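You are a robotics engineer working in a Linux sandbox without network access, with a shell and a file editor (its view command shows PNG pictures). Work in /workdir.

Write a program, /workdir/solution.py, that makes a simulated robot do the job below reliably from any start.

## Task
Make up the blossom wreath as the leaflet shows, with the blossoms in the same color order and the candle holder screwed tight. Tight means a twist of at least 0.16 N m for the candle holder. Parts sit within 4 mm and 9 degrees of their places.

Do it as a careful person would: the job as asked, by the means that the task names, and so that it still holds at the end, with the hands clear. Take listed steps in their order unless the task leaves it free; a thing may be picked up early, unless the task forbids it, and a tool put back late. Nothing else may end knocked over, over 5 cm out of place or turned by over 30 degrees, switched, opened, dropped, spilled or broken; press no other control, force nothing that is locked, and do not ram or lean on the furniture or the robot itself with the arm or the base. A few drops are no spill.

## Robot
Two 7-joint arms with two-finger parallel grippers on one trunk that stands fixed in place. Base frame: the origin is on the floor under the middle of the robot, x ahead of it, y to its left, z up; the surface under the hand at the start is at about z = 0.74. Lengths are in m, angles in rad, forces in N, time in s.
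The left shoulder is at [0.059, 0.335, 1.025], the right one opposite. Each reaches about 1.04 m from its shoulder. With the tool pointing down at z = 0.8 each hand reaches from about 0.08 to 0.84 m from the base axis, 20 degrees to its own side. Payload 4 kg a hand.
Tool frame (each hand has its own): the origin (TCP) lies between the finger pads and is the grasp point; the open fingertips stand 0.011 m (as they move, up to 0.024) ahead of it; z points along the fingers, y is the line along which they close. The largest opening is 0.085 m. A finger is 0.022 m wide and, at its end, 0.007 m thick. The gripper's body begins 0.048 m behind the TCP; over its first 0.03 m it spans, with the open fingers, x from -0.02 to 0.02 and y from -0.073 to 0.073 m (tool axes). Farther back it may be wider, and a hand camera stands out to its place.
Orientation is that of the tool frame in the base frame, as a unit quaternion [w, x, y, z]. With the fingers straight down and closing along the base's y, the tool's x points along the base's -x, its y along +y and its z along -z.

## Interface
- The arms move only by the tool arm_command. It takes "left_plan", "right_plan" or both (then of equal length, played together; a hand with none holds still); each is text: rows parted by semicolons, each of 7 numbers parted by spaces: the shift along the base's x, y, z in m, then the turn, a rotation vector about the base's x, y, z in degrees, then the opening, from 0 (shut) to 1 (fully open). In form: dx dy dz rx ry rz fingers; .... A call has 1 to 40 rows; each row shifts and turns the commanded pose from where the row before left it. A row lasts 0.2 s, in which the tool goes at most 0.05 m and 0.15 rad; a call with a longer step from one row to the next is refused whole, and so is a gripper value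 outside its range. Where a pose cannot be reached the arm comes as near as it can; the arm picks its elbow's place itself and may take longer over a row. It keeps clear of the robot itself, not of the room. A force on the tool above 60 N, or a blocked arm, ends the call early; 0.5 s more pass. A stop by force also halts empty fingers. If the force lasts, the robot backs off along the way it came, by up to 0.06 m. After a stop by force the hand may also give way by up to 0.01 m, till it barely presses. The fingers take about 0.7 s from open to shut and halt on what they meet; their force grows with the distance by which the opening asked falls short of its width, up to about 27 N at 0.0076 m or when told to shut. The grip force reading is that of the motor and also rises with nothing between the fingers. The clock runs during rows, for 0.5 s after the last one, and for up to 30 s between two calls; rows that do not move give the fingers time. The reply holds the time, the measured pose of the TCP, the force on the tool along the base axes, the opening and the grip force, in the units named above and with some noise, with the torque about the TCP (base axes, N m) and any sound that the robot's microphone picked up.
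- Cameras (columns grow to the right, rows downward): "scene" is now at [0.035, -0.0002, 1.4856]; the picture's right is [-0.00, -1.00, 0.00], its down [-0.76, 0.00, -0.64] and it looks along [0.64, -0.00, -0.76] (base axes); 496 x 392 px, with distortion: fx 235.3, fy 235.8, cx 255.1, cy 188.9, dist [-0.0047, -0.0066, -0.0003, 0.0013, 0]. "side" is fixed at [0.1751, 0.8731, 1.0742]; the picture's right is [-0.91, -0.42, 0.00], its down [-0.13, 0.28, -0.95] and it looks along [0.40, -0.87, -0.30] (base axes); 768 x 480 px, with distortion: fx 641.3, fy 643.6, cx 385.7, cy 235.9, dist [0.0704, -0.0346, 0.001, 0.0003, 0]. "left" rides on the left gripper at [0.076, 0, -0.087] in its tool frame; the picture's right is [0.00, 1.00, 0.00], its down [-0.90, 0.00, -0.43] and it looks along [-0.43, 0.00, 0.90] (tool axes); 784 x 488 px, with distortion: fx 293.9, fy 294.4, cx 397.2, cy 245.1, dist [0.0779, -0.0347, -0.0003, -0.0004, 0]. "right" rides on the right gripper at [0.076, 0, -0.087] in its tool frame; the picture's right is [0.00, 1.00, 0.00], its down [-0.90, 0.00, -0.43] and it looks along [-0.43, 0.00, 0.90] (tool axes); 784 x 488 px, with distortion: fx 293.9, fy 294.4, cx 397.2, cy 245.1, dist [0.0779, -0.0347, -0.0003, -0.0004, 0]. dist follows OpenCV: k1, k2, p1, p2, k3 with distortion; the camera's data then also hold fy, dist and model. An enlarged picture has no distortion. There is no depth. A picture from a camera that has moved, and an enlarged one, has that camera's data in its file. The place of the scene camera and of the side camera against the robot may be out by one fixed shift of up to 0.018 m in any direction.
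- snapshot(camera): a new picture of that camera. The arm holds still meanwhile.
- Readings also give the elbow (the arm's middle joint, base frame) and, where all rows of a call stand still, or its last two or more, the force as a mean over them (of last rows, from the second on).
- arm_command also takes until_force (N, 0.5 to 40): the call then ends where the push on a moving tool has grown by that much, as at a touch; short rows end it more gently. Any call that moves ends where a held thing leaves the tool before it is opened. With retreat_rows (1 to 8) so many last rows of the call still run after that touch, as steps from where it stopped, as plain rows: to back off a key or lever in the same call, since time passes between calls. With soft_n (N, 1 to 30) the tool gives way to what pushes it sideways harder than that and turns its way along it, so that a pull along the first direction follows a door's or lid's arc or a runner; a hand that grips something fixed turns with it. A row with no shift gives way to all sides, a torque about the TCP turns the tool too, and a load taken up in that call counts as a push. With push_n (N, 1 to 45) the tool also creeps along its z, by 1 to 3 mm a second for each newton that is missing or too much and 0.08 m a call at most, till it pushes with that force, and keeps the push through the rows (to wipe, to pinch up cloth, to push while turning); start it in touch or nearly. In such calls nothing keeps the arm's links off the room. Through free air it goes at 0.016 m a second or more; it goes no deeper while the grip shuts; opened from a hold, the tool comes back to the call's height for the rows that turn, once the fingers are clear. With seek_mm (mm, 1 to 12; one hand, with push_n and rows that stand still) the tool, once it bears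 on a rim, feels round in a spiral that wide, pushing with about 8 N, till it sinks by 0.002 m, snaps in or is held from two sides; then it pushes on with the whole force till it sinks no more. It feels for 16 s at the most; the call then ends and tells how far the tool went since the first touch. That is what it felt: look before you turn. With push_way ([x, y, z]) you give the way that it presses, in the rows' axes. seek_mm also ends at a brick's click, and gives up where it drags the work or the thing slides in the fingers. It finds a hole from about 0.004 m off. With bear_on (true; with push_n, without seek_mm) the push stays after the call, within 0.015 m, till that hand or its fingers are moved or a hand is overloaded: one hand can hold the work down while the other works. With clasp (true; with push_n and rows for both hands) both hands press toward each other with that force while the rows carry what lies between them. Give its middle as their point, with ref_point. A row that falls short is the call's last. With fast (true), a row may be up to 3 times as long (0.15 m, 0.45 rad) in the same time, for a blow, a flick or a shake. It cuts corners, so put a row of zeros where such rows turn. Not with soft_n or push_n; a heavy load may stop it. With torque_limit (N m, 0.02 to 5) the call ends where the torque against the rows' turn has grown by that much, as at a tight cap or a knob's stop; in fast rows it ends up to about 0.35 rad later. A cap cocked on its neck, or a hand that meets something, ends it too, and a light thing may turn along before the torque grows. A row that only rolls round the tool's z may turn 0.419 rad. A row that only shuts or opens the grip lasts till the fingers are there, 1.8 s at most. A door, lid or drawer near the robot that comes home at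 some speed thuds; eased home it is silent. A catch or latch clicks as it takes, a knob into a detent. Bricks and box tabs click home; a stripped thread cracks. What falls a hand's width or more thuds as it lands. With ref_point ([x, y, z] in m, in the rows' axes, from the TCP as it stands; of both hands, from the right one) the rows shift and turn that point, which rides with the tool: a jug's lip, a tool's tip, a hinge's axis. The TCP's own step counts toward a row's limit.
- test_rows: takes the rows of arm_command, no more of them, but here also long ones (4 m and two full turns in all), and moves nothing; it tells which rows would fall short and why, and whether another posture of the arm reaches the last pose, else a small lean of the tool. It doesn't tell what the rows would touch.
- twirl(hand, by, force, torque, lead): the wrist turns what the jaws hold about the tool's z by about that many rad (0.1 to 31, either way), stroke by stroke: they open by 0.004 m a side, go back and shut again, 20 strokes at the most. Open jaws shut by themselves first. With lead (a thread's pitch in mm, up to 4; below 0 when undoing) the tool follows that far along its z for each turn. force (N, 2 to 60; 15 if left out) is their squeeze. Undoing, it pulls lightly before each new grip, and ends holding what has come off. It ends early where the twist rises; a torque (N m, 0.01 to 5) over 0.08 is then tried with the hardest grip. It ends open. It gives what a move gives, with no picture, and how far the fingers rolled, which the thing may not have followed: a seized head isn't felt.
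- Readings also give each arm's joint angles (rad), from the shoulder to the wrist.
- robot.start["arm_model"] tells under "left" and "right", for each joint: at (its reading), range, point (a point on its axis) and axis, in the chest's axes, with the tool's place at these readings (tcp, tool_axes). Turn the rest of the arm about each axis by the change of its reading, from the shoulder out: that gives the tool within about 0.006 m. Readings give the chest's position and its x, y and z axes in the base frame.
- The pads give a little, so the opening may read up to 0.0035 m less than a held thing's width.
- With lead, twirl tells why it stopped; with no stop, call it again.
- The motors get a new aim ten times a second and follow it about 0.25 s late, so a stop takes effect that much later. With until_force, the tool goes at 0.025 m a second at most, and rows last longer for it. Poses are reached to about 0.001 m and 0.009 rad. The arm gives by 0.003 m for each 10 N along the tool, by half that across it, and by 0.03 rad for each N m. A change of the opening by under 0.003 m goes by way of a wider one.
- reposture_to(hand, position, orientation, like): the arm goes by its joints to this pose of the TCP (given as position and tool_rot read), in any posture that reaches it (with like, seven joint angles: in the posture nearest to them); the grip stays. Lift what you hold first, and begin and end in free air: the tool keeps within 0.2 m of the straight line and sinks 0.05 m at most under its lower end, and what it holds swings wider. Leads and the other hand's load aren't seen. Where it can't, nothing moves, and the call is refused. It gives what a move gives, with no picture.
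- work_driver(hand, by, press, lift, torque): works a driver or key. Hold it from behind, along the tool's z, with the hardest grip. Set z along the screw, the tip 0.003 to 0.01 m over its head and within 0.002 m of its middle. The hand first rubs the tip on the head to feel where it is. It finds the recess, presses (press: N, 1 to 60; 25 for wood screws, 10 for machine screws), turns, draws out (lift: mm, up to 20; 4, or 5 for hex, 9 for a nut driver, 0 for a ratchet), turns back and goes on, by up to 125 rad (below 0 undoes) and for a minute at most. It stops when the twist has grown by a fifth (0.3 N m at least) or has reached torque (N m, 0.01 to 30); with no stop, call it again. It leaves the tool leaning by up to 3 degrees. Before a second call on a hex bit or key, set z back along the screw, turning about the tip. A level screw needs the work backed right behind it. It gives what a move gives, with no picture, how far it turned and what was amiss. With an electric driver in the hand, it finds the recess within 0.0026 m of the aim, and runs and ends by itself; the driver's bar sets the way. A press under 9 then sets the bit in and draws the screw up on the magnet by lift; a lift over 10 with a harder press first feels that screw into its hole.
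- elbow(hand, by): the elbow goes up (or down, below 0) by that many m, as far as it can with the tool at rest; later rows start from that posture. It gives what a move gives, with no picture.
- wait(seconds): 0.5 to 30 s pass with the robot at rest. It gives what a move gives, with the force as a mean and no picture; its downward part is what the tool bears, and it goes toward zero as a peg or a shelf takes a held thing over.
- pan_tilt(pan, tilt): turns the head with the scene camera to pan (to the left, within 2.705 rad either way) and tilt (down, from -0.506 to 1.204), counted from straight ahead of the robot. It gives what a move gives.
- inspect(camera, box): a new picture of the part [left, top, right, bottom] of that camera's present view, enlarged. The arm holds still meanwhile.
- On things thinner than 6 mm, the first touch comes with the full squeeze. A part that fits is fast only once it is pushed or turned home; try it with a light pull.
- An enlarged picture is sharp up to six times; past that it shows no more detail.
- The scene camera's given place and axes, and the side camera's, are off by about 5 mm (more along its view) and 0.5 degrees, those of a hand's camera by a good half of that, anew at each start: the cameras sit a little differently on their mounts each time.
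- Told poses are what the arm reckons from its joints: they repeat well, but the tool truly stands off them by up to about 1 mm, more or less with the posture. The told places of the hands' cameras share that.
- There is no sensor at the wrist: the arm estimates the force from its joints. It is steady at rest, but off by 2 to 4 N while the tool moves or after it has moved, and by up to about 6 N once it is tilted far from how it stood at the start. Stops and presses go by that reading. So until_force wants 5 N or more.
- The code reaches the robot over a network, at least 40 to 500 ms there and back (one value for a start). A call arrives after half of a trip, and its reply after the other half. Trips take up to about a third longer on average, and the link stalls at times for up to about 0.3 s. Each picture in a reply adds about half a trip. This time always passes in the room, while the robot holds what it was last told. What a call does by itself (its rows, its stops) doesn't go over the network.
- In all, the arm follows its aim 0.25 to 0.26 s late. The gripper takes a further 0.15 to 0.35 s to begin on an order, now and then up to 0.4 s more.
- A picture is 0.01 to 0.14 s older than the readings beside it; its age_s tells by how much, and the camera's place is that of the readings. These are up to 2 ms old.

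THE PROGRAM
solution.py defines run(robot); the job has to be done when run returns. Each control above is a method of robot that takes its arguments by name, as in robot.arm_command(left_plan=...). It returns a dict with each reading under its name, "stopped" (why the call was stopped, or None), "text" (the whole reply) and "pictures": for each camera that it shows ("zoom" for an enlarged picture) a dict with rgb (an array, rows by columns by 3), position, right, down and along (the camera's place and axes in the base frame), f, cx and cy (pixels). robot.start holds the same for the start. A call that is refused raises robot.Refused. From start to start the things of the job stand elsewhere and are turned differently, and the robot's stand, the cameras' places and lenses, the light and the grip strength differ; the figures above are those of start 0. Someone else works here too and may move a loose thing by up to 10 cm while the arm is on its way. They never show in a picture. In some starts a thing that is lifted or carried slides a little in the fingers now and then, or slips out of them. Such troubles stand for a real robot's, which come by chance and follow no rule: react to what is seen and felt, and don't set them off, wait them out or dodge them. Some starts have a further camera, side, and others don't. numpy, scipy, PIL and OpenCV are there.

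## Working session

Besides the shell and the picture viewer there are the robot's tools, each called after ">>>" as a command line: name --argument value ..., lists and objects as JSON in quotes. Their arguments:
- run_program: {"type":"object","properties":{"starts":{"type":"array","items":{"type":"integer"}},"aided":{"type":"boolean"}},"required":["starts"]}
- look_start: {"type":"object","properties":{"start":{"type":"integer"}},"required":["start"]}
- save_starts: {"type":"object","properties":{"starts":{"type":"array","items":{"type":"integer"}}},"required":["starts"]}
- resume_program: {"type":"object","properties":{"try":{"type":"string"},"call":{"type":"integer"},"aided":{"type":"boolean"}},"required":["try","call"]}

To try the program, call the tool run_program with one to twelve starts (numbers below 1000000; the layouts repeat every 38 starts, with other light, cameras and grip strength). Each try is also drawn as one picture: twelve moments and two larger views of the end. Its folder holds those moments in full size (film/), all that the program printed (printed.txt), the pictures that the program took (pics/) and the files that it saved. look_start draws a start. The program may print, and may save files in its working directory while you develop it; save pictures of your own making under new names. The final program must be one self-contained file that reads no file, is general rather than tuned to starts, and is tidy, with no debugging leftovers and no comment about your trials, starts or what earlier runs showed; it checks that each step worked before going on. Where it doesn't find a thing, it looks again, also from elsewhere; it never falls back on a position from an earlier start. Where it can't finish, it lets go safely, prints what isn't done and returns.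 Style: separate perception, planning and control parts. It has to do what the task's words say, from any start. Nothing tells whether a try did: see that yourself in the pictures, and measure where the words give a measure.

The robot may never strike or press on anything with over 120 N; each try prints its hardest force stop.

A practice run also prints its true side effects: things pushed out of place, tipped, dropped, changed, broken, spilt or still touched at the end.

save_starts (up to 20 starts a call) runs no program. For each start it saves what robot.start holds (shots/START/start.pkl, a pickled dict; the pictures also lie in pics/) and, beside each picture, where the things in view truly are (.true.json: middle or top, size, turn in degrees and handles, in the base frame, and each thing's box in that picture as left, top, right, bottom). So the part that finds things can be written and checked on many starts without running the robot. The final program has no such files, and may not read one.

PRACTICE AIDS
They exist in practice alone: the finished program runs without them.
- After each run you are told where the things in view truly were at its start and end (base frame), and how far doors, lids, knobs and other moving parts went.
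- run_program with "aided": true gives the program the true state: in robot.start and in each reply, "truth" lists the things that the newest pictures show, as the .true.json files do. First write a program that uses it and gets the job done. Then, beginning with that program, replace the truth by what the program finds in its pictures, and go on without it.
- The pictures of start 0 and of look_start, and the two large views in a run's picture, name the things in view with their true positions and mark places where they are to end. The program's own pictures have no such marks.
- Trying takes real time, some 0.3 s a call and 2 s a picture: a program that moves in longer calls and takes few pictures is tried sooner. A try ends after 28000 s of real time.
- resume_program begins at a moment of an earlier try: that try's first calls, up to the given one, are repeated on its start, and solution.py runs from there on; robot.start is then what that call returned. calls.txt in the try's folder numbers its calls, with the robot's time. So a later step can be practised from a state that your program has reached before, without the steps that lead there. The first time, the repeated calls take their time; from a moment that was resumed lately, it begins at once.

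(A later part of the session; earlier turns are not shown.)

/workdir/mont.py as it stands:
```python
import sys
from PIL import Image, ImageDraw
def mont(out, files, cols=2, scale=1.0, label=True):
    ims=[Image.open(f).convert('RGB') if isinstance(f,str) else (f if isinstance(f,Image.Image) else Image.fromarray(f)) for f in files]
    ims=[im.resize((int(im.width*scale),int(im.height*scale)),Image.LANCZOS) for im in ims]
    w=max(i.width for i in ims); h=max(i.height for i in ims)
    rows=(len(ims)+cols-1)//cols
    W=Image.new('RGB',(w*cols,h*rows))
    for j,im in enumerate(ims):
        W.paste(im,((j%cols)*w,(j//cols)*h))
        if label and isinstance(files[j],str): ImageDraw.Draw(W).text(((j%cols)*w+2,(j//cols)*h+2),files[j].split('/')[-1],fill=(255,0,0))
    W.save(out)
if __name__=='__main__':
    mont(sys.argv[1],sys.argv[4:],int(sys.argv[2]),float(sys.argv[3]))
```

>>> run_program --starts '[0]' --aided true

```text
start 0: the program ran to its end; ended at 77 s after 77 calls; force stops 0; side effects: none; picture: runs/004_start0/film.png
truly, at the start (base frame, m): wreath base middle [0.554, 0.056, 0.764], turned -90.0 degrees; ring quarter middle [0.43, 0.382, 0.757], turned 0.0 degrees; ring quarter middle [0.506, 0.381, 0.757], turned 0.0 degrees; ring quarter middle [0.582, 0.381, 0.757], turned 0.0 degrees; ring quarter middle [0.658, 0.38, 0.757], turned 0.0 degrees; blossom pick middle [0.364, -0.041, 0.762], turned -101.0 degrees; leaf pick middle [0.419, -0.236, 0.769], turned -61.0 degrees; blossom pick middle [0.497, -0.319, 0.772], turned -32.0 degrees; blossom pick middle [0.618, -0.398, 0.762], turned 37.0 degrees; leaf pick middle [0.501, -0.147, 0.769], turned 26.0 degrees; blossom pick middle [0.578, -0.149, 0.772],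 turned 55.0 degrees; blossom pick middle [0.577, -0.234, 0.772], turned 84.0 degrees; leaf pick middle [0.657, -0.146, 0.769], turned 113.0 degrees; blossom pick middle [0.375, -0.328, 0.759], turned -123.0 degrees; blossom pick middle [0.489, -0.403, 0.762], turned 34.0 degrees; leaf pick middle [0.697, -0.302, 0.762], turned -82.0 degrees
truly, at the end (base frame, m): wreath base middle [0.554, 0.056, 0.764], turned -90.0 degrees; ring quarter middle [0.43, 0.382, 0.757], turned 0.0 degrees; ring quarter middle [0.506, 0.381, 0.757], turned 0.0 degrees; ring quarter middle [0.582, 0.381, 0.757], turned 0.0 degrees; ring quarter middle [0.658, 0.38, 0.757], turned 0.0 degrees; blossom pick middle [0.364, -0.041, 0.762], turned -101.0 degrees; leaf pick middle [0.419, -0.236, 0.769], turned -61.0 degrees; blossom pick middle [0.497, -0.319, 0.772], turned -32.0 degrees; blossom pick middle [0.618, -0.398, 0.762], turned 37.0 degrees; leaf pick middle [0.501, -0.147, 0.769], turned 26.0 degrees; blossom pick middle [0.578, -0.149, 0.772], turned 55.0 degrees; blossom pick middle [0.577, -0.234, 0.772], turned 84.0 degrees; leaf pick middle [0.657, -0.146, 0.769], turned 113.0 degrees; blossom pick middle [0.375, -0.328, 0.759], turned -123.0 degrees; blossom pick middle [0.489, -0.403, 0.762], turned 34.0 degrees; leaf pick middle [0.697, -0.302, 0.762], turned -82.0 degrees
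] o 0.0851 0.1 q [-0.578, 0.318, -0.731, 2.531, -0.372, -0.054, -2.33] None
(-80, 50) 51.8 [0.42, -0.2771, 0.8688] [0.186, -0.65, 0.722, 0.15] F [-0.7, -0.2, 0.0] T [0.21, -0.23, 0.06] o 0.0851 0.0 q [-0.934, 0.66, -0.967, 2.107, 0.084, 0.585, -1.655] stopped in row 9 (right hand): the arm was blocked (upper arm on something outside); the commanded pose is now the measured one
(-10, 50) 54.2 [0.4327, -0.2686, 0.8712] [-0.149, 0.786, -0.571, -0.183] F [-0.2, -0.3, 0.6] T [0.1, -0.18, -0.06] o 0.0851 0.0 q [-0.791, 0.757, -0.942, 1.887, 0.164, 0.876, -1.4] stopped in row 5 (right hand): the arm was blocked; the commanded pose is now the measured one
(60, 50) 58.7 [0.4417, -0.197, 0.8624] [0.128, 0.838, 0.481, -0.223] F [0.1, 0.1, -0.8] T [0.02, -0.08, -0.09] o 0.0851 0.1 q [-0.021, 1.068, -1.119, 1.482, 0.895, 1.737, -0.187] None
(110, 35) 61.2 [0.4117, -0.2178, 0.8716] [0.11, 0.568, 0.812, -0.074] F [-1.0, -1.0, -1.4] T [0.32, -0.11, 0.05] o 0.0851 0.0 q [-0.297, 0.977, -1.452, 1.995, 1.148, 1.497, 0.326] None
(110, 35) 64.2 [0.4731, -0.3413, 0.873] [0.11, 0.55, 0.825, -0.074] F [-0.5, 0.2, 0.6] T [0.07, -0.22, -0.02] o 0.0851 0.0 q [-0.637, 0.955, -1.403, 1.948, 1.216, 1.414, 0.759] stopped in row 8 (right hand): the arm was blocked (upper arm on something outside); the commanded pose is now the measured one
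(60, 50) 66.7 [0.5104, -0.3647, 0.8627] [0.13, 0.837, 0.483, -0.223] F [0.0, 0.3, -0.1] T [-0.03, -0.06, -0.08] o 0.0851 0.2 q [-0.33, 1.035, -1.042, 1.459, 1.028, 1.7, 0.183] None
(-10, 50) 69.6 [0.5327, -0.4107, 0.8636] [-0.022, 0.963, -0.082, -0.257] F [1.7, -0.1, 0.0] T [0.2, 0.01, -0.04] o 0.0851 0.0 q [-0.494, 1.134, -0.888, 1.002, 0.604, 1.792, -0.415] None
(-80, 50) 71.0 [0.5231, -0.4181, 0.8634] [-0.059, 0.939, -0.227, -0.253] F [2.6, 1.3, -2.3] T [0.08, 0.31, 0.2] o 0.0851 0.0 q [-0.6, 1.11, -0.883, 1.068, 0.496, 1.707, -0.635] stopped in row 4 (right hand): the arm was blocked (upper arm on something outside); the commanded pose is now the measured one
(-150, 50) 72.2 [0.5209, -0.4049, 0.8595] [-0.067, 0.929, -0.257, -0.257] F [0.0, 0.2, -0.8] T [0.2, -0.16, -0.15] o 0.0851 0.0 q [-0.602, 1.108, -0.874, 1.096, 0.457, 1.674, -0.698] stopped in row 2 (right hand): the arm was blocked (upper arm on something outside); the commanded pose is now the measured one
(-150, 0) 76.5 [0.5259, -0.3839, 0.874] [-0.164, -0.258, 0.951, -0.045] F [0.7, -0.9, -2.7] T [0.18, 0.07, -0.11] o 0.0851 0.0 q [-0.131, 0.773, -0.232, 1.363, 0.321, 1.347, -2.798] None
```

```bash
cd /workdir; R=runs/004_start0; sed -n 2,22p $R/printed.txt; sed -n '23,32p' $R/printed.txt | sed 's/F .* q/q/'; python3 -c "
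import pickle
for t,c,p,l in pickle.load(open('$R/log.pkl','rb'))[-13:]: print(t,l['right_elbow'],p['f'],p['cx'],p['cy'],p['rgb'].shape)
"; python3 mont.py v/a.png 2 1 $(ls $R/film/* | sed -n '9p;11p');  python3 mont.py v/b.png 3 0.7 $(ls $R/pics/*zoom.png | tail -13 | head -12)
```

```text
[0.03, 0, 0] [-0.4  0.6 -0.5] [-0.002, 0.001, 1.0, 0.001]
[0, 0.03, 0] [-0.1  0.2 -0.4] [0.0, 0.002, 1.0, -0.001]
[0.0005, 0, 0] [ 0.1  0.7 -0.1] [0.0, 0.001, 1.0, 0.0]
[0.0005, 0, 0] [0.2 0.8 0.1] [0.0, 0.001, 1.0, 0.0]
[0.0005, 0, 0] [-0.3  0.8 -0.1] [0.0, 0.001, 1.0, 0.0]
[-0.0003, 0, 0] [0.  0.8 0. ] [0.0, 0.001, 1.0, 0.0]
[-0.0003, 0, 0] [0.3 0.8 0. ] [0.0, 0.001, 1.0, 0.0]
[-0.0003, 0, 0] [-0.3  0.6 -0.1] [0.0, 0.001, 1.0, 0.0]
[0, -0.0005, 0] [-0.5  0.1 -0.2] [0.0, 0.001, 1.0, 0.0]
[0, -0.0005, 0] [-0.5  0.7 -0.1] [0.0, 0.001, 1.0, 0.0]
[0, 0, -0.005] [-0.1  0.8  0. ] [0.0, 0.001, 1.0, 0.0]
[0, 0, -0.005] [-0.3  0.5  0.1] [0.0, 0.001, 1.0, 0.0]
[0, 0, -0.005] [-0.2  0.5  0. ] [0.0, 0.001, 1.0, 0.0]
[0, 0, -0.005] [-0.4  0.8  0.3] [0.0, 0.001, 1.0, 0.0]
[0, 0, 0.01] [-0.8  0.2  0.7] [0.001, 0.001, 1.0, 0.0]
[0, 0, -0.01] [-0.3  0.5  0.2] [0.0, 0.001, 1.0, 0.0]
[0, 0, 0] [-0.3  0.5  0.1] [0.0, 0.001, 1.0, 0.0]
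[0, 0, 0] [-0.3  0.5  0.1] [0.0, 0.001, 1.0, 0.0]
[-0.04, 0, 0] [-0.3  0.6 -0.2] [0.002, 0.001, 1.0, 0.0]
[0, 0, 0] [ 0.1  0.6 -0.1] [0.0, 0.001, 1.0, 0.0]
[0, 0, 0] [ 0.   0.6 -0.2] [0.0, 0.001, 1.0, 0.0]
 21.3 [0.5735, 0.056, 0.9498] [0.0, 0.001, 1.0, 0.0] q [0.426, 0.986, -0.726, 0.742, 0.588, 1.557, 2.248] None
 25.0 [0.5598, 0.0705, 0.914] [0.001, -0.529, 0.848, 0.001] q [0.347, 1.379, -1.868, 0.829, 1.627, 1.916, 3.061] None
 26.1 [0.5599, 0.0706, 0.9144] [0.001, -0.529, 0.848, 0.001] q [0.347, 1.379, -1.866, 0.829, 1.627, 1.916, 3.061] None
 31.3 [0.5541, 0.036, 0.9002] [-0.001, 0.709, 0.705, 0.002] q [0.209, 1.262, -1.545, 1.005, 1.293, 1.71, 0.333] None
(45, 45) 33.4 [0.5787, 0.0693, 0.9028] [0.037, 0.815, 0.571, -0.091] q [0.668, 1.33, -1.325, 0.065, 1.365, 1.984, 0.508] None
(0, -15) 37.8 [0.474, 0.0568, 0.9066] [0.0, 0.954, 0.001, 0.301] q [0.696, 0.632, -0.49, 1.754, 1.189, 0.888, -1.895] None
(-90, 45) 42.3 [0.5535, -0.0222, 0.9066] [0.154, -0.689, 0.691, 0.155] q [-0.063, 0.791, -0.731, 1.457, 0.136, 0.838, -2.103] None
(-150, 0) 45.9 [0.4555, -0.2153, 0.8748] [-0.169, -0.256, 0.951, -0.046] q [0.316, 0.677, -0.023, 1.532, 0.084, 1.279, -2.99] None
(-150, 50) 48.5 [0.3868, -0.255, 0.8636] [0.22, -0.25, 0.941, 0.059] q [-0.578, 0.318, -0.731, 2.531, -0.372, -0.054, -2.33] None
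(-80, 50) 51.8 [0.42, -0.2771, 0.8688] [0.186, -0.65, 0.722, 0.15] q [-0.934, 0.66, -0.967, 2.107, 0.084, 0.585, -1.655] stopped in row 9 (right hand): the arm was blocked (upper arm on something outside); the commanded pose is now the measured one
leaf [0.3121, -0.253, 1.353] 1429.2 392.6 381.9 (488, 784, 3)
leaf [0.163, -0.405, 1.4262] 1336.7 392.9 366.1 (488, 784, 3)
leaf [0.2041, -0.539, 1.3611] 1364.0 340.3 391.6 (488, 784, 3)
leaf [0.255, -0.5381, 1.3339] 1348.1 356.6 423.8 (488, 784, 3)
leaf [0.426, -0.347, 1.232] 1361.4 392.6 363.9 (488, 784, 3)
leaf [0.3869, -0.441, 1.265] 1349.6 395.0 374.3 (488, 784, 3)
blossom [0.3268, -0.5409, 1.273] 1753.7 463.9 149.9 (488, 784, 3)
blossom [0.397, -0.454, 1.2438] 1738.8 390.1 406.1 (488, 784, 3)
blossom [0.39, -0.517, 1.2069] 1738.8 398.9 412.1 (488, 784, 3)
blossom [0.3651, -0.5479, 1.216] 1689.4 378.7 447.3 (488, 784, 3)
blossom [0.3639, -0.548, 1.2169] 1587.1 275.7 469.5 (488, 784, 3)
blossom [0.349, -0.3739, 1.327] 1760.5 378.2 417.3 (488, 784, 3)
full [0.349, -0.3739, 1.327] 279.2 401.1 245.0 (488, 784, 3)
```

View /workdir/v/a.png

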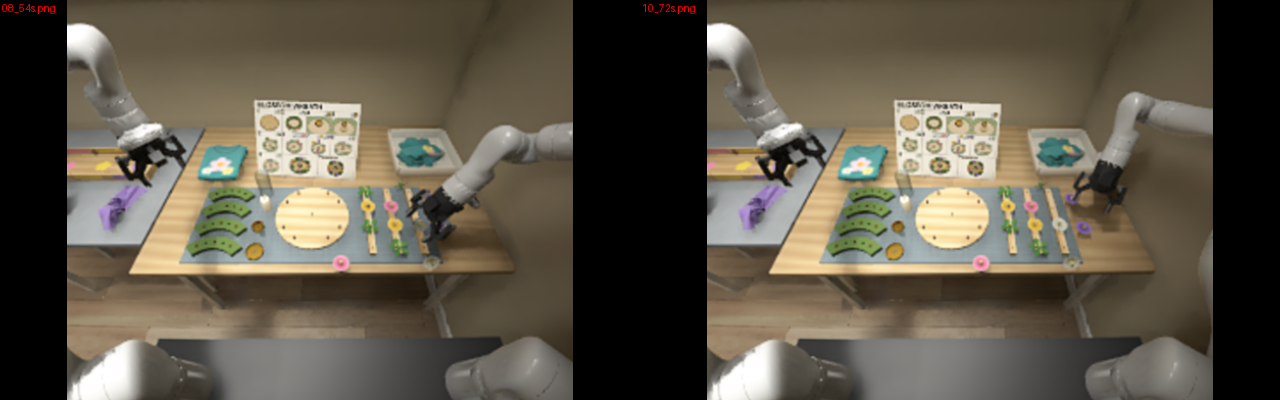

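View /workdir/v/b.png

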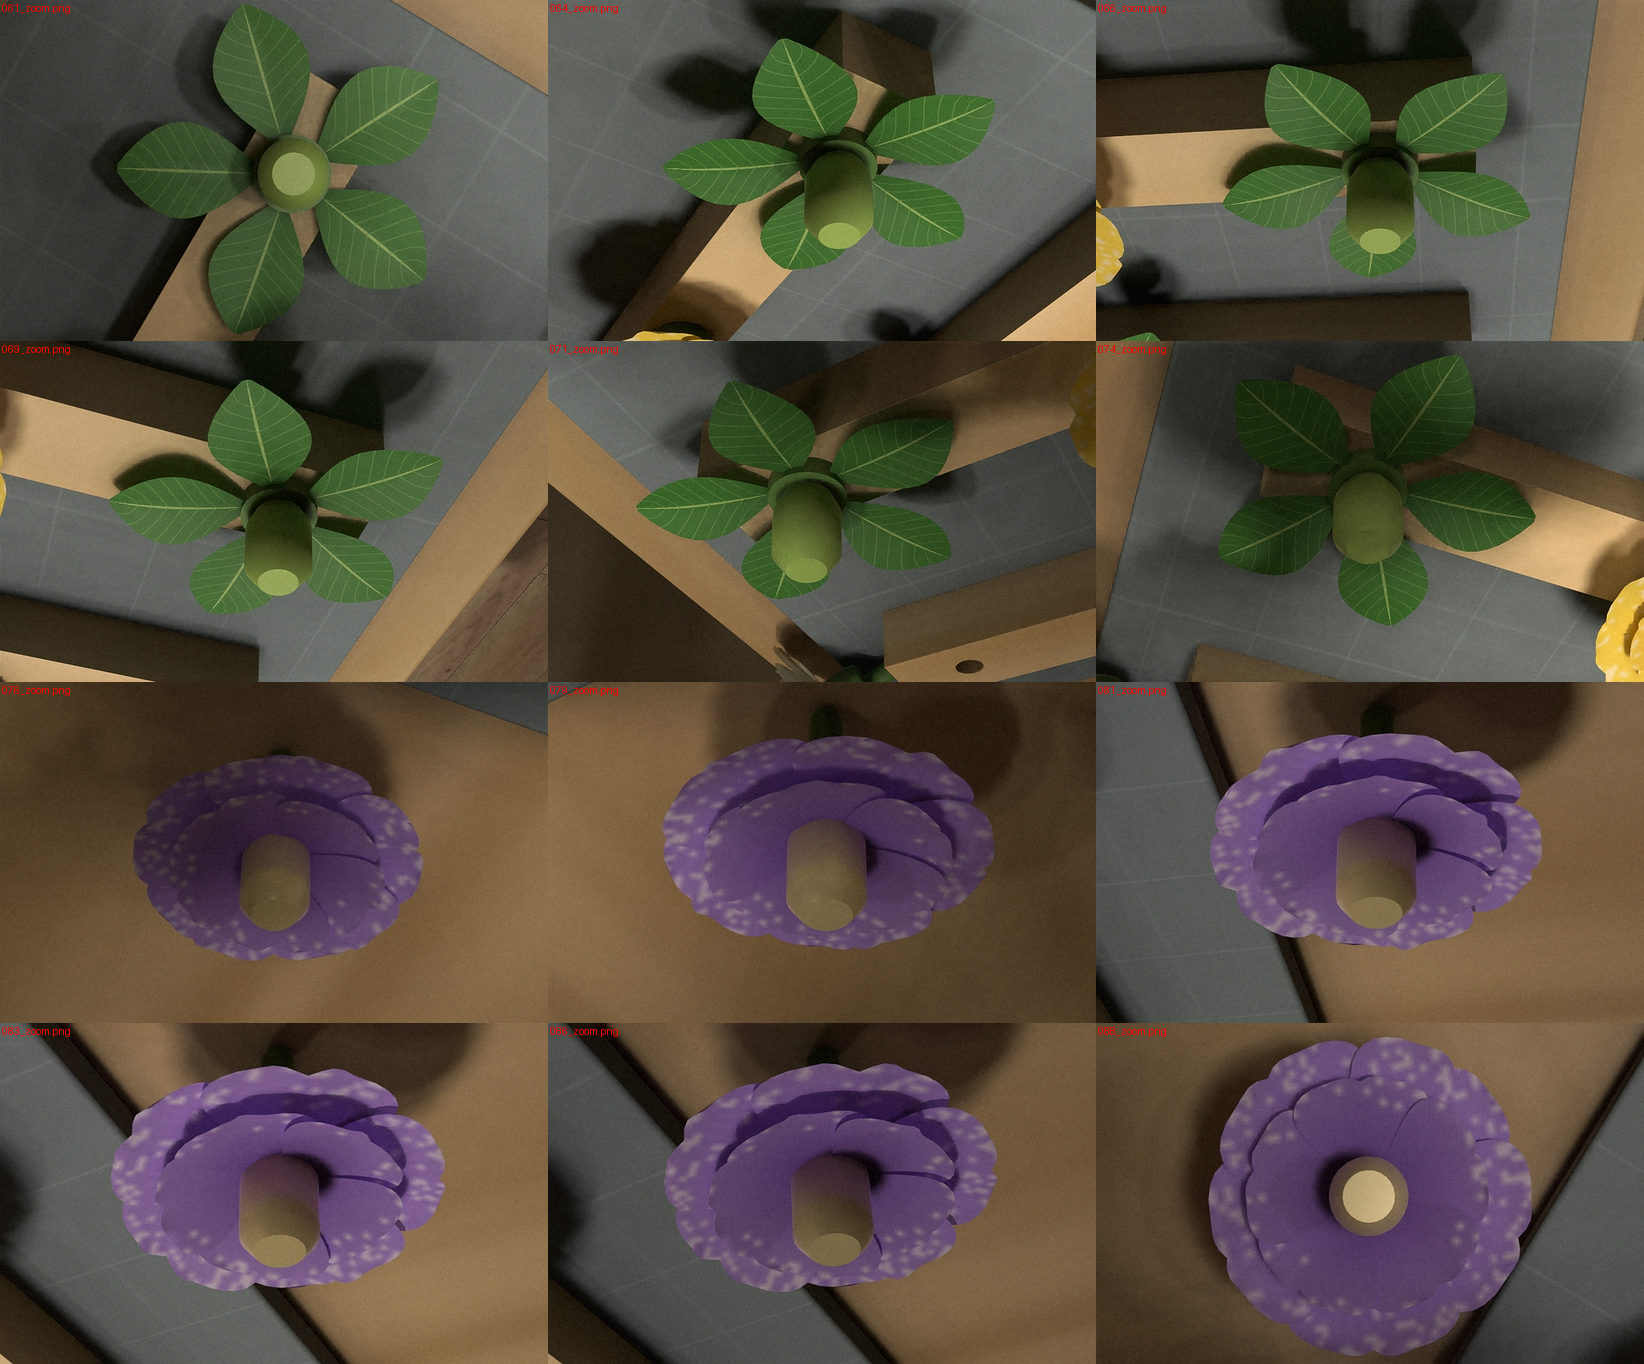

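```bash
cd /workdir; mkdir -p src; cat > src/00_head.py <<'E'
"""Makes up the blossom wreath kit with a two-armed robot.

The file has five parts: geometry helpers, the kit's shapes, perception,
planning and control. Lengths are in m, angles in rad, poses are 4 x 4 matrices.
"""
from dataclasses import dataclass

import cv2
import numpy as np
from scipy.optimize import least_squares
from scipy.spatial.transform import Rotation

# =============================================================================
# Geometry helpers
# =============================================================================

MM = 0.001
DEG = np.pi / 180
UP = np.array([0.0, 0.0, 1.0])


def unit(v):
    v = np.asarray(v, float)
    return v / np.maximum(np.linalg.norm(v, axis=-1, keepdims=True), 1e-12)


def turn(rotvec):
    return cv2.Rodrigues(np.array(rotvec, float))[0]


def rotvec(rotation):
    return Rotation.from_matrix(rotation).as_rotvec()


def make_pose(position=(0, 0, 0), rotation=np.eye(3)):
    pose = np.eye(4)
    pose[:3, :3], pose[:3, 3] = rotation, position
    return pose


def inverse(pose):
    return make_pose(-pose[:3, :3].T @ pose[:3, 3], pose[:3, :3].T)


def apply(pose, points):
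    return np.asarray(points) @ pose[:3, :3].T + pose[:3, 3]


def shifted(pose, shift):
    return make_pose(pose[:3, 3] + shift, pose[:3, :3])


def nudged(pose, step):
    """The pose shifted by step[:3] and turned about its origin by step[3:]."""
    return make_pose(pose[:3, 3] + step[:3], turn(step[3:]) @ pose[:3, :3])


def step_between(start, end):
    return np.r_[end[:3, 3] - start[:3, 3], rotvec(end[:3, :3] @ start[:3, :3].T)]


def spun(pose, angle):
    """The pose turned about its own z."""
    return pose @ make_pose(rotation=turn(UP * angle))


def heading(angle):
    angle = np.asarray(angle, float)
    return np.stack([np.cos(angle), np.sin(angle), np.zeros_like(angle)], -1)


def azimuth(v):
    return np.arctan2(v[1], v[0])


def wrap(angle, period=2 * np.pi):
    return (angle + period / 2) % period - period / 2


def angle_between(a, b):
    return np.arctan2(np.linalg.norm(np.cross(a, b)), np.dot(a, b))


def swing(a, b):
    """The least rotation that takes direction a to direction b."""
    return turn(unit(np.cross(a, b) + [1e-11, 0, 0]) * angle_between(a, b))


def tilt_of(pose):
    return angle_between(pose[:3, 2], UP)


def flat_distance(a, b):
    return np.linalg.norm((np.asarray(a) - b)[..., :2], axis=-1)


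def pointing_down(yaw):
    """Tool axes with the fingers down and the hand camera toward yaw."""
    return np.c_[heading(yaw), heading(yaw - np.pi / 2), -UP]
E
cat > src/20_vision.py <<'E'
# =============================================================================
# Perception: pictures and the fitting of shapes to their edges
# =============================================================================


class View:
    """A picture with the pose of its camera.

    lens holds the corrections to the told lens: two scales and two offsets.
    blinds are boxes (pose, half size) that hide what lies behind them.
    """

    def __init__(self, picture, pose, lens=np.zeros(4), blinds=()):
        self.rgb = np.ascontiguousarray(picture["rgb"])
        self.focal = np.array([picture["f"], picture.get("fy", picture["f"])])
        self.middle = np.array([picture["cx"], picture["cy"]]) - 0.5
        self.dist = picture.get("dist")
        self.pose, self.lens, self.blinds = pose, lens, blinds
        self._smoothed = {}

    @property
    def eye(self):
        return self.pose[:3, 3]

    def project(self, points):
        local = (points - self.eye) @ self.pose[:3, :3]
        flat = local[..., :2] / np.maximum(local[..., 2:], 1e-4)
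        flat = flat * (1 + self.lens[:2]) + self.lens[2:]
        if self.dist is not None:
            k1, k2, p1, p2, k3 = self.dist
            x, y = np.moveaxis(np.clip(flat, -3, 3), -1, 0)
            r2 = np.minimum(x * x + y * y, 2.8)
            radial = 1 + r2 * (k1 + r2 * (k2 + r2 * k3))
            flat = np.stack([x * radial + 2 * p1 * x * y + p2 * (r2 + 2 * x * x),
                             y * radial + 2 * p2 * x * y + p1 * (r2 + 2 * y * y)], -1)
        return flat * self.focal + self.middle

    def rays(self, pixels):
        flat = (np.asarray(pixels, float) - self.middle) / self.focal
        if self.dist is not None:
            flat = cv2.undistortPoints(flat.reshape(-1, 1, 2), np.eye(3),
                                       np.asarray(self.dist)).reshape(flat.shape)
        flat = (flat - self.lens[2:]) / (1 + self.lens[:2])
        return unit(np.concatenate([flat, np.ones_like(flat[..., :1])], -1) @ self.pose[:3, :3].T)

    def at_height(self, pixels, z):
        rays = self.rays(pixels)
        return self.eye + rays * (z - self.eye[2]) / np.minimum(rays[..., 2:], -1e-3)

    def pixel_size(self, point):
        return max((point - self.eye) @ self.pose[:3, 2], 0.01) / self.focal[0]

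    def shows(self, points, pixels=None):
        """Which points lie in the picture and behind no blind."""
        pixels = self.project(points) if pixels is None else pixels
        shown = np.all((pixels > 2) & (pixels < np.array(self.rgb.shape[1::-1]) - 3), -1)
        for pose, half in self.blinds:
            eye = apply(inverse(pose), self.eye)
            way = (points - self.eye) @ pose[:3, :3] + 1e-12
            a, b = (-half - eye) / way, (half - eye) / way
            enter, leave = np.minimum(a, b).max(-1), np.maximum(a, b).min(-1)
            shown &= ~((enter < leave) & (enter < 0.995) & (leave > 0))
        return shown

    def colours(self, pixels, blur=0.7):
        blur = round(blur, 1)
        if blur not in self._smoothed:
            if len(self._smoothed) > 3:
                self._smoothed.clear()
            self._smoothed[blur] = cv2.GaussianBlur(self.rgb.astype(np.float32), (0, 0), blur)
        return sample(self._smoothed[blur], pixels)


def sample(image, pixels):
    """Reads an image between its pixels, for an array of places of any shape."""
    count = pixels.size // 2
    grid = np.zeros((-(-max(count, 1) // 1024) * 1024, 2), np.float32)
    grid[:count] = np.clip(pixels.reshape(-1, 2), -1e4, 1e4)
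    values = cv2.remap(image, grid.reshape(-1, 1024, 2), None, cv2.INTER_LINEAR,
                       borderMode=cv2.BORDER_REPLICATE)
    return values.reshape(len(grid), -1)[:count].reshape(pixels.shape[:-1] + image.shape[2:])


def contrast(a, b):
    """How much two colours differ; a change of hue counts for more than one of light."""
    change = a - b
    light = change.mean(-1)
    hue = ((change - light[..., None]) ** 2).sum(-1)
    return np.sqrt(light ** 2 + 3 * hue) / ((a + b).mean(-1) / 2 + 40)


@dataclass
class Edges:
    """Edges of one picture that were matched to points of a shape's contours."""
    view: View
    index: np.ndarray
    points: np.ndarray
    pixels: np.ndarray
    normals: np.ndarray
    weights: np.ndarray

    def misses(self, pose):
        return ((self.view.project(apply(pose, self.points)) - self.pixels) * self.normals).sum(1)


def outline(view, shape, pose):
    """The seen contour points of a shape, with their pixels and normals."""
    points, tangents, seen = shape.contours(apply(inverse(pose), view.eye))
    index = np.flatnonzero(seen & view.shows(apply(pose, points)))
    pixels = view.project(apply(pose, points[index]))
    along = unit(view.project(apply(pose, points[index] + 1e-5 * tangents[index])) - pixels)
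    return index, points[index], pixels, along[:, ::-1] * [1, -1]


def edge_profiles(view, pixels, normals, offsets, faint):
    """Edge strength, from 0 to 1, at evenly spaced offsets along each normal."""
    step = offsets[1] - offsets[0]
    across = np.r_[offsets[0] - step, offsets, offsets[-1] + step]
    places = pixels[:, None] + across[:, None] * normals[:, None]
    aside = 1.5 * step * (normals[:, None, ::-1] * [1, -1])
    left, middle, right = (view.colours(places + k * aside, 0.7 * step) for k in (-1, 0, 1))
    mean = (left + middle + right) / 3
    strength = contrast(mean[:, 2:], mean[:, :-2])
    slant = contrast(left[:, 1:-1], right[:, 1:-1])
    return strength, strength ** 2 / (strength ** 2 + 2 * slant ** 2 + faint ** 2)


def match_edges(view, shape, pose, reach):
    """For each seen contour point, the likeliest edge within reach."""
    index, points, pixels, normals = outline(view, shape, pose)
    span = max(reach / view.pixel_size(pose[:3, 3]), 2.5)
    step = 2.0 ** max(0, np.ceil(np.log2(span / 14)))
    offsets = np.arange(-np.ceil(span / step) - 1, np.ceil(span / step) + 2) * step
    raw, strength = edge_profiles(view, pixels, normals, offsets, shape.faint)
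    before, here, after = raw[:, :-2], raw[:, 1:-1], raw[:, 2:]
    merit = strength[:, 1:-1] * ((here >= before) & (here > after))
    nearness = np.exp(-(offsets[1:-1] / span) ** 2)
    best = np.arange(len(index)), (merit * here ** 0.25 * nearness).argmax(1)
    bend = np.minimum(before[best] - 2 * here[best] + after[best], -1e-9)
    offset = offsets[1:-1][best[1]] + step * np.clip((before[best] - after[best]) / (2 * bend), -1, 1)
    return Edges(view, index, points, pixels + offset[:, None] * normals, normals, merit[best])


@dataclass
class Fit:
    """A fitted pose; support is the share of the contour that lies on edges."""
    pose: np.ndarray
    support: float


def stiffness(shifts, turns, axes=np.eye(3)):
    """A prior for fit_pose, from the likely shifts along and turns about given axes."""
    frame = np.kron(np.eye(2), axes)
    spread = np.r_[np.broadcast_to(shifts, 3), np.broadcast_to(turns, 3)]
    return frame @ np.diag(spread ** -2.0) @ frame.T


def fit_pose(shape, pose, views, prior, reaches=(3 * MM, 1.5 * MM, 0.8 * MM, 0.5 * MM), anchor=None):
    """Moves a shape till its contours lie on the pictures' edges."""
    anchor = pose if anchor is None else anchor
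    for reach in reaches:
        matches = [match_edges(view, shape, pose, reach) for view in views]
        slopes = [np.stack([(m.misses(nudged(pose, d)) - m.misses(pose)) / 1e-5
                            for d in 1e-5 * np.eye(6)], 1) for m in matches]
        for softness in (0.6, 0.4, 0.25, 0.25):
            normal, pull = prior.copy(), prior @ step_between(pose, anchor)
            for m, slope in zip(matches, slopes):
                size = m.view.pixel_size(pose[:3, 3])
                miss = m.misses(pose)
                weight = m.weights / (1 + (miss / max(softness * reach / size, 0.7)) ** 2) ** 2
                weight /= max(1.0, 0.25 * MM / size) ** 2
                normal += slope.T @ (slope * weight[:, None])
                pull -= slope.T @ (weight * miss)
            pose = nudged(pose, np.linalg.solve(normal, pull))
    return Fit(pose, edge_support(matches, pose))


def edge_support(matches, pose):
    hits = [m.weights * np.exp(-(m.misses(pose) / max(1.2, 0.3 * MM / m.view.pixel_size(pose[:3, 3]))) ** 2)
            for m in matches]
    hits = np.concatenate(hits)
    return hits.sum() / max(len(hits), 30)
E
cat > src/10_shapes.py <<'E'
# =============================================================================
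# The kit's shapes
#
# contours(eye) gives, in the shape's own frame, points on its edges, their
# tangents and whether each is seen from eye. faint is the contrast at which
# one of its edges counts half.
# =============================================================================


def joined(pieces):
    return tuple(np.concatenate(column) for column in zip(*pieces))


def arc(radius, z, count, start=0.0, end=2 * np.pi):
    angles = start + (np.arange(count) + 0.5) / count * (end - start)
    return radius * heading(angles) + z * UP, heading(angles + np.pi / 2)


def line(start, end, count):
    shares = (np.arange(count)[:, None] + 0.5) / count
    return start + shares * (end - start), np.tile(unit(end - start), (count, 1))


class Turned:
    """A solid of revolution, in mm.

    bands are its slices (z0, z1, outer radius at z0 and at z1, inner radius),
    rims the circles (radius, z) that show as edges.
    """

    def __init__(self, bands, rims, spacing=2.0, faint=0.06, opaque=True):
        self.bands, self.spacing = np.array(bands) * MM, spacing * MM
        self.rims = joined(arc(r * MM, z * MM, int(2 * np.pi * r / spacing) + 1) for r, z in rims)
        self.faint, self.opaque = faint, opaque
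        self.radius, self.height = self.bands[:, 2:4].max(), self.bands[:, 1].max()

    def contours(self, eye):
        pieces = [self.rims]
        for z0, z1, r0, r1, _ in self.bands:
            cosine = (r0 + (r1 - r0) * (eye[2] - z0) / (z1 - z0)) / (np.hypot(*eye[:2]) + 1e-9)
            for side in (-1, 1):
                way = heading(azimuth(eye) + side * np.arccos(np.clip(cosine, -1, 1)))
                points, tangents = line(r0 * way + z0 * UP, r1 * way + z1 * UP,
                                        int((z1 - z0) / self.spacing + 0.5))
                pieces.append((points, tangents * (abs(cosine) < 0.9)))
        points, tangents = joined(pieces)
        return points, tangents, tangents.any(1) & ~self.hides(points, eye)

    def hides(self, points, eye):
        hidden = np.zeros(len(points), bool)
        if self.opaque:
            steps = np.linspace(0.15, 1, 24) ** 2 * np.hypot(2 * self.radius, self.height)
            way = points[:, None] + unit(eye - points)[:, None] * steps[:, None]
            r, z = np.hypot(way[..., 0], way[..., 1]), way[..., 2]
            for z0, z1, r0, r1, inner in self.bands:
                outer = r0 + (r1 - r0) * (z - z0) / (z1 - z0)
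                hidden |= np.any((z > z0) & (z < z1) & (r >= inner) & (r < outer - 0.03 * MM), 1)
        return hidden
E
cat > dev/common.py <<'E'
import sys,glob,pickle,json,time
sys.path.insert(0,'/workdir')
for _f in sorted(glob.glob('/workdir/src/*.py')): exec(compile(open(_f).read(),_f,'exec'))
from mont import mont
np.set_printoptions(precision=4,suppress=True,linewidth=200)
def told(p):
    U,_,Vt=np.linalg.svd(np.c_[p['right'],p['down'],p['along']]); return make_pose(p['position'],U@Vt)
def draw(view,items,scale=1,gain=1):
    im=cv2.resize(np.clip(view.rgb*float(gain),0,255).astype(np.uint8),None,fx=scale,fy=scale,interpolation=cv2.INTER_AREA if scale<1 else cv2.INTER_CUBIC)
    for k,(shape,pose) in enumerate(items):
        for u in outline(view,shape,pose)[2]: cv2.circle(im,tuple((((u+.5)*scale-.5)*16).astype(int)),12,(255,0,0),-1,cv2.LINE_AA,4)
    return im
E
cat > dev/geo1.py <<'E'
from common import *
class Base:
    faint=0.08
    def __init__(s,R,rp,hp,ch,rt,Rb,ang,hs):
        s.peg=Turned([(0,hp-ch,rp,rp,0),(hp-ch,hp,rp,rt,0)],[(4,0),(4,hp-ch),(2.5,hp)],2); 
        s.peg.rims=joined([arc(rp,0,12),arc(rt,hp,8)])
        s.stud=Turned([(0,hs-2,3,3,0),(hs-2,hs,3,2,0)],[(3,0),(2,hs)],2)
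        s.at=[R*MM*heading((45+90*k+d*ang)*DEG) for k in range(4) for d in(-1,1)]; s.rim=arc(Rb*MM,0,100)
    def contours(s,eye):
        out=[]
        for o,a in [(s.peg,a) for a in s.at]+[(s.stud,np.zeros(3))]:
            P,T,v=o.contours(eye-a); out.append((P+a,T,v))
        return joined(out)
def bundle(mk,g0,pics,pose,cal0,free,reaches=(3,2,1,1,0.7),dof=6):
    g=np.array(g0,float); cal=np.array(cal0,float)
    V=[View(p,told(p)) for p in pics]; T=[v.pose for v in V]; J=np.zeros((len(V),6))
    def setcal(c,J):
        for v,t,j in zip(V,T,J): v.pose=nudged(t,j)@nudged(np.eye(4),c[:6]); v.lens=c[6:10]
    for reach in reaches:
        setcal(cal,J); sh=mk(*g); M=[match_edges(v,sh,pose,reach*MM) for v in V]
        eyes=[apply(inverse(pose),v.eye) for v in V]
        D=[]
        for k in range(len(g)):
            s2=mk(*(g+1e-4*np.eye(len(g))[k])); D.append([(s2.contours(e)[0][m.index]-m.points)/1e-4 for e,m in zip(eyes,M)])
        P0=[m.points for m in M]; n=len(g)
        def res(x):
            c=cal+x[6:16]*free; j=J+x[16+n:].reshape(-1,6); setcal(c,j); p=nudged(pose,x[:6]); o=[]
            for i,m in enumerate(M):
                m.points=P0[i]+sum(D[k][i]*x[16+k]*1000 for k in range(n)); r=m.misses(p); sc=max(0.5,reach*0.2*MM/m.view.pixel_size(p[:3,3]))
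                o.append(np.sign(r)*sc*np.sqrt(np.log1p((r/sc)**2)*m.weights))
            return np.concatenate(o+[x[:16+n]*10,x[dof:6]*1e5,(j/[1e-4,1e-4,1e-4,5e-4,5e-4,5e-4]).ravel()*0.7])
        s=least_squares(res,np.zeros(16+n+J.size),x_scale=1e-3,diff_step=None,max_nfev=8); res(s.x)
        pose=nudged(pose,s.x[:6]); cal=cal+s.x[6:16]*free; g=g+s.x[16:16+n]*1000; J=J+s.x[16+n:].reshape(-1,6)
    print('geo',g.round(2),'cal',cal*1000,'pos',pose[:3,3],'rot',rotvec(pose[:3,:3])/DEG,'sup',edge_support(M,pose).round(2))
    return g,cal,pose,V
if __name__=='__main__':
    log=pickle.load(open('runs/004_start0/log.pkl','rb')); g0=[113.5,4,16.3,2.7,2.5,134,15,14]
    p0=make_pose([0.554,0.056,0.76],turn(UP*-0.009))
    r=bundle(Base,g0,[p for t,c,p,l in log if t=='base'],p0,np.zeros(10),np.ones(10),(6,4,3,2,1,1))
    r2=bundle(Base,r[0],[p for t,c,p,l in log if t=='basez'],r[2],r[1],np.ones(10),(2,1,1))
    r3=bundle(Base,r[0],[p for t,c,p,l in log if t in('basez','peg')],r[2],r[1],np.ones(10),(2,1,1))
    pickle.dump(r3[:3],open('dev/calR.pkl','wb'))
    mont('v/a.png',[draw(v,[(Base(*r3[0]),r3[2])]) for v in r3[3][4:8]],2,0.8)
E
time python3 dev/geo1.py
```

```text
Traceback (most recent call last):
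  File "/workdir/dev/geo1.py", line 39, in <module>
    r=bundle(Base,g0,[p for t,c,p,l in log if t=='base'],p0,np.zeros(10),np.ones(10),(6,4,3,2,1,1))
  File "/workdir/dev/geo1.py", line 20, in bundle
    setcal(cal,J); sh=mk(*g); M=[match_edges(v,sh,pose,reach*MM) for v in V]
                                 ~~~~~~~~~~~^^^^^^^^^^^^^^^^^^^^
  File "/workdir/src/20_vision.py", line 130, in match_edges
    index, points, pixels, normals = outline(view, shape, pose)
                                     ~~~~~~~^^^^^^^^^^^^^^^^^^^
  File "/workdir/src/20_vision.py", line 108, in outline
    points, tangents, seen = shape.contours(apply(inverse(pose), view.eye))
                             ~~~~~~~~~~~~~~^^^^^^^^^^^^^^^^^^^^^^^^^^^^^^^^
  File "/workdir/dev/geo1.py", line 12, in contours
    P,T,v=o.contours(eye-a); out.append((P+a,T,v))
          ~~~~~~~~~~^^^^^^^
  File "/workdir/src/10_shapes.py", line 43, in contours
    points, tangents = line(r0 * way + z0 * UP, r1 * way + z1 * UP,
                       ~~~~^^^^^^^^^^^^^^^^^^^^^^^^^^^^^^^^^^^^^^^^
  File "/workdir/src/10_shapes.py", line 21, in line
    return start + shares * (end - start), np.tile(unit(end - start), (count, 1))
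                                           ~~~~~~~^^^^^^^^^^^^^^^^^^^^^^^^^^^^^^^
ValueError: negative dimensions are not allowed

real	0m2.924s
user	0m3.943s
sys	0m0.300s
```

View /workdir/v/a.png

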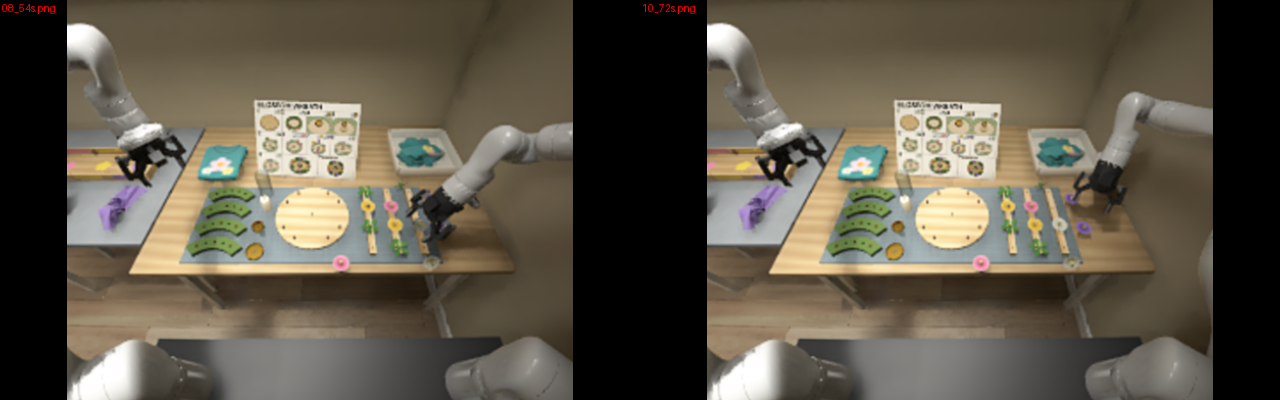

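```bash
cd /workdir; sed -i '1i import os; os.environ["OMP_NUM_THREADS"]=os.environ["OPENBLAS_NUM_THREADS"]="1"' dev/common.py
sed -i 's/return np.concatenate(o+\[x\[:16+n\]\*10,/return np.concatenate(o+[x[:16]*10,x[16:16+n]*(1e6 if reach>2 else 1500),/' dev/geo1.py; time python3 dev/geo1.py
```

```text
geo [113.27   3.72  16.25   2.73   2.45 134.    15.    12.08] cal [ 0.8626 -1.8643  8.0102 -4.6819 -1.8804 -6.0674 -0.1907 -0.1677  0.6416  0.6669] pos [0.554  0.0573 0.762 ] rot [-0.0501  0.0147 -0.2648] sup 0.84
geo [113.2    3.86  16.18   2.76   2.38 134.    15.    11.78] cal [ 0.7212 -1.2514  7.6834 -2.4097 -1.9472 -6.417   2.2043  1.4943  0.151   0.8089] pos [0.5541 0.0572 0.7624] rot [-0.0095 -0.007  -0.2377] sup 0.9
geo [112.95   3.92  16.23   2.73   2.41 134.    15.    11.78] cal [ 0.6825 -0.8813  8.4634  0.2351 -1.7124 -5.6829  0.8952  0.3652  0.1203  0.1355] pos [0.5541 0.0572 0.7625] rot [ 0.0712 -0.0704 -0.2659] sup 0.9
real	0m11.325s
user	0m10.914s
sys	0m0.391s
```

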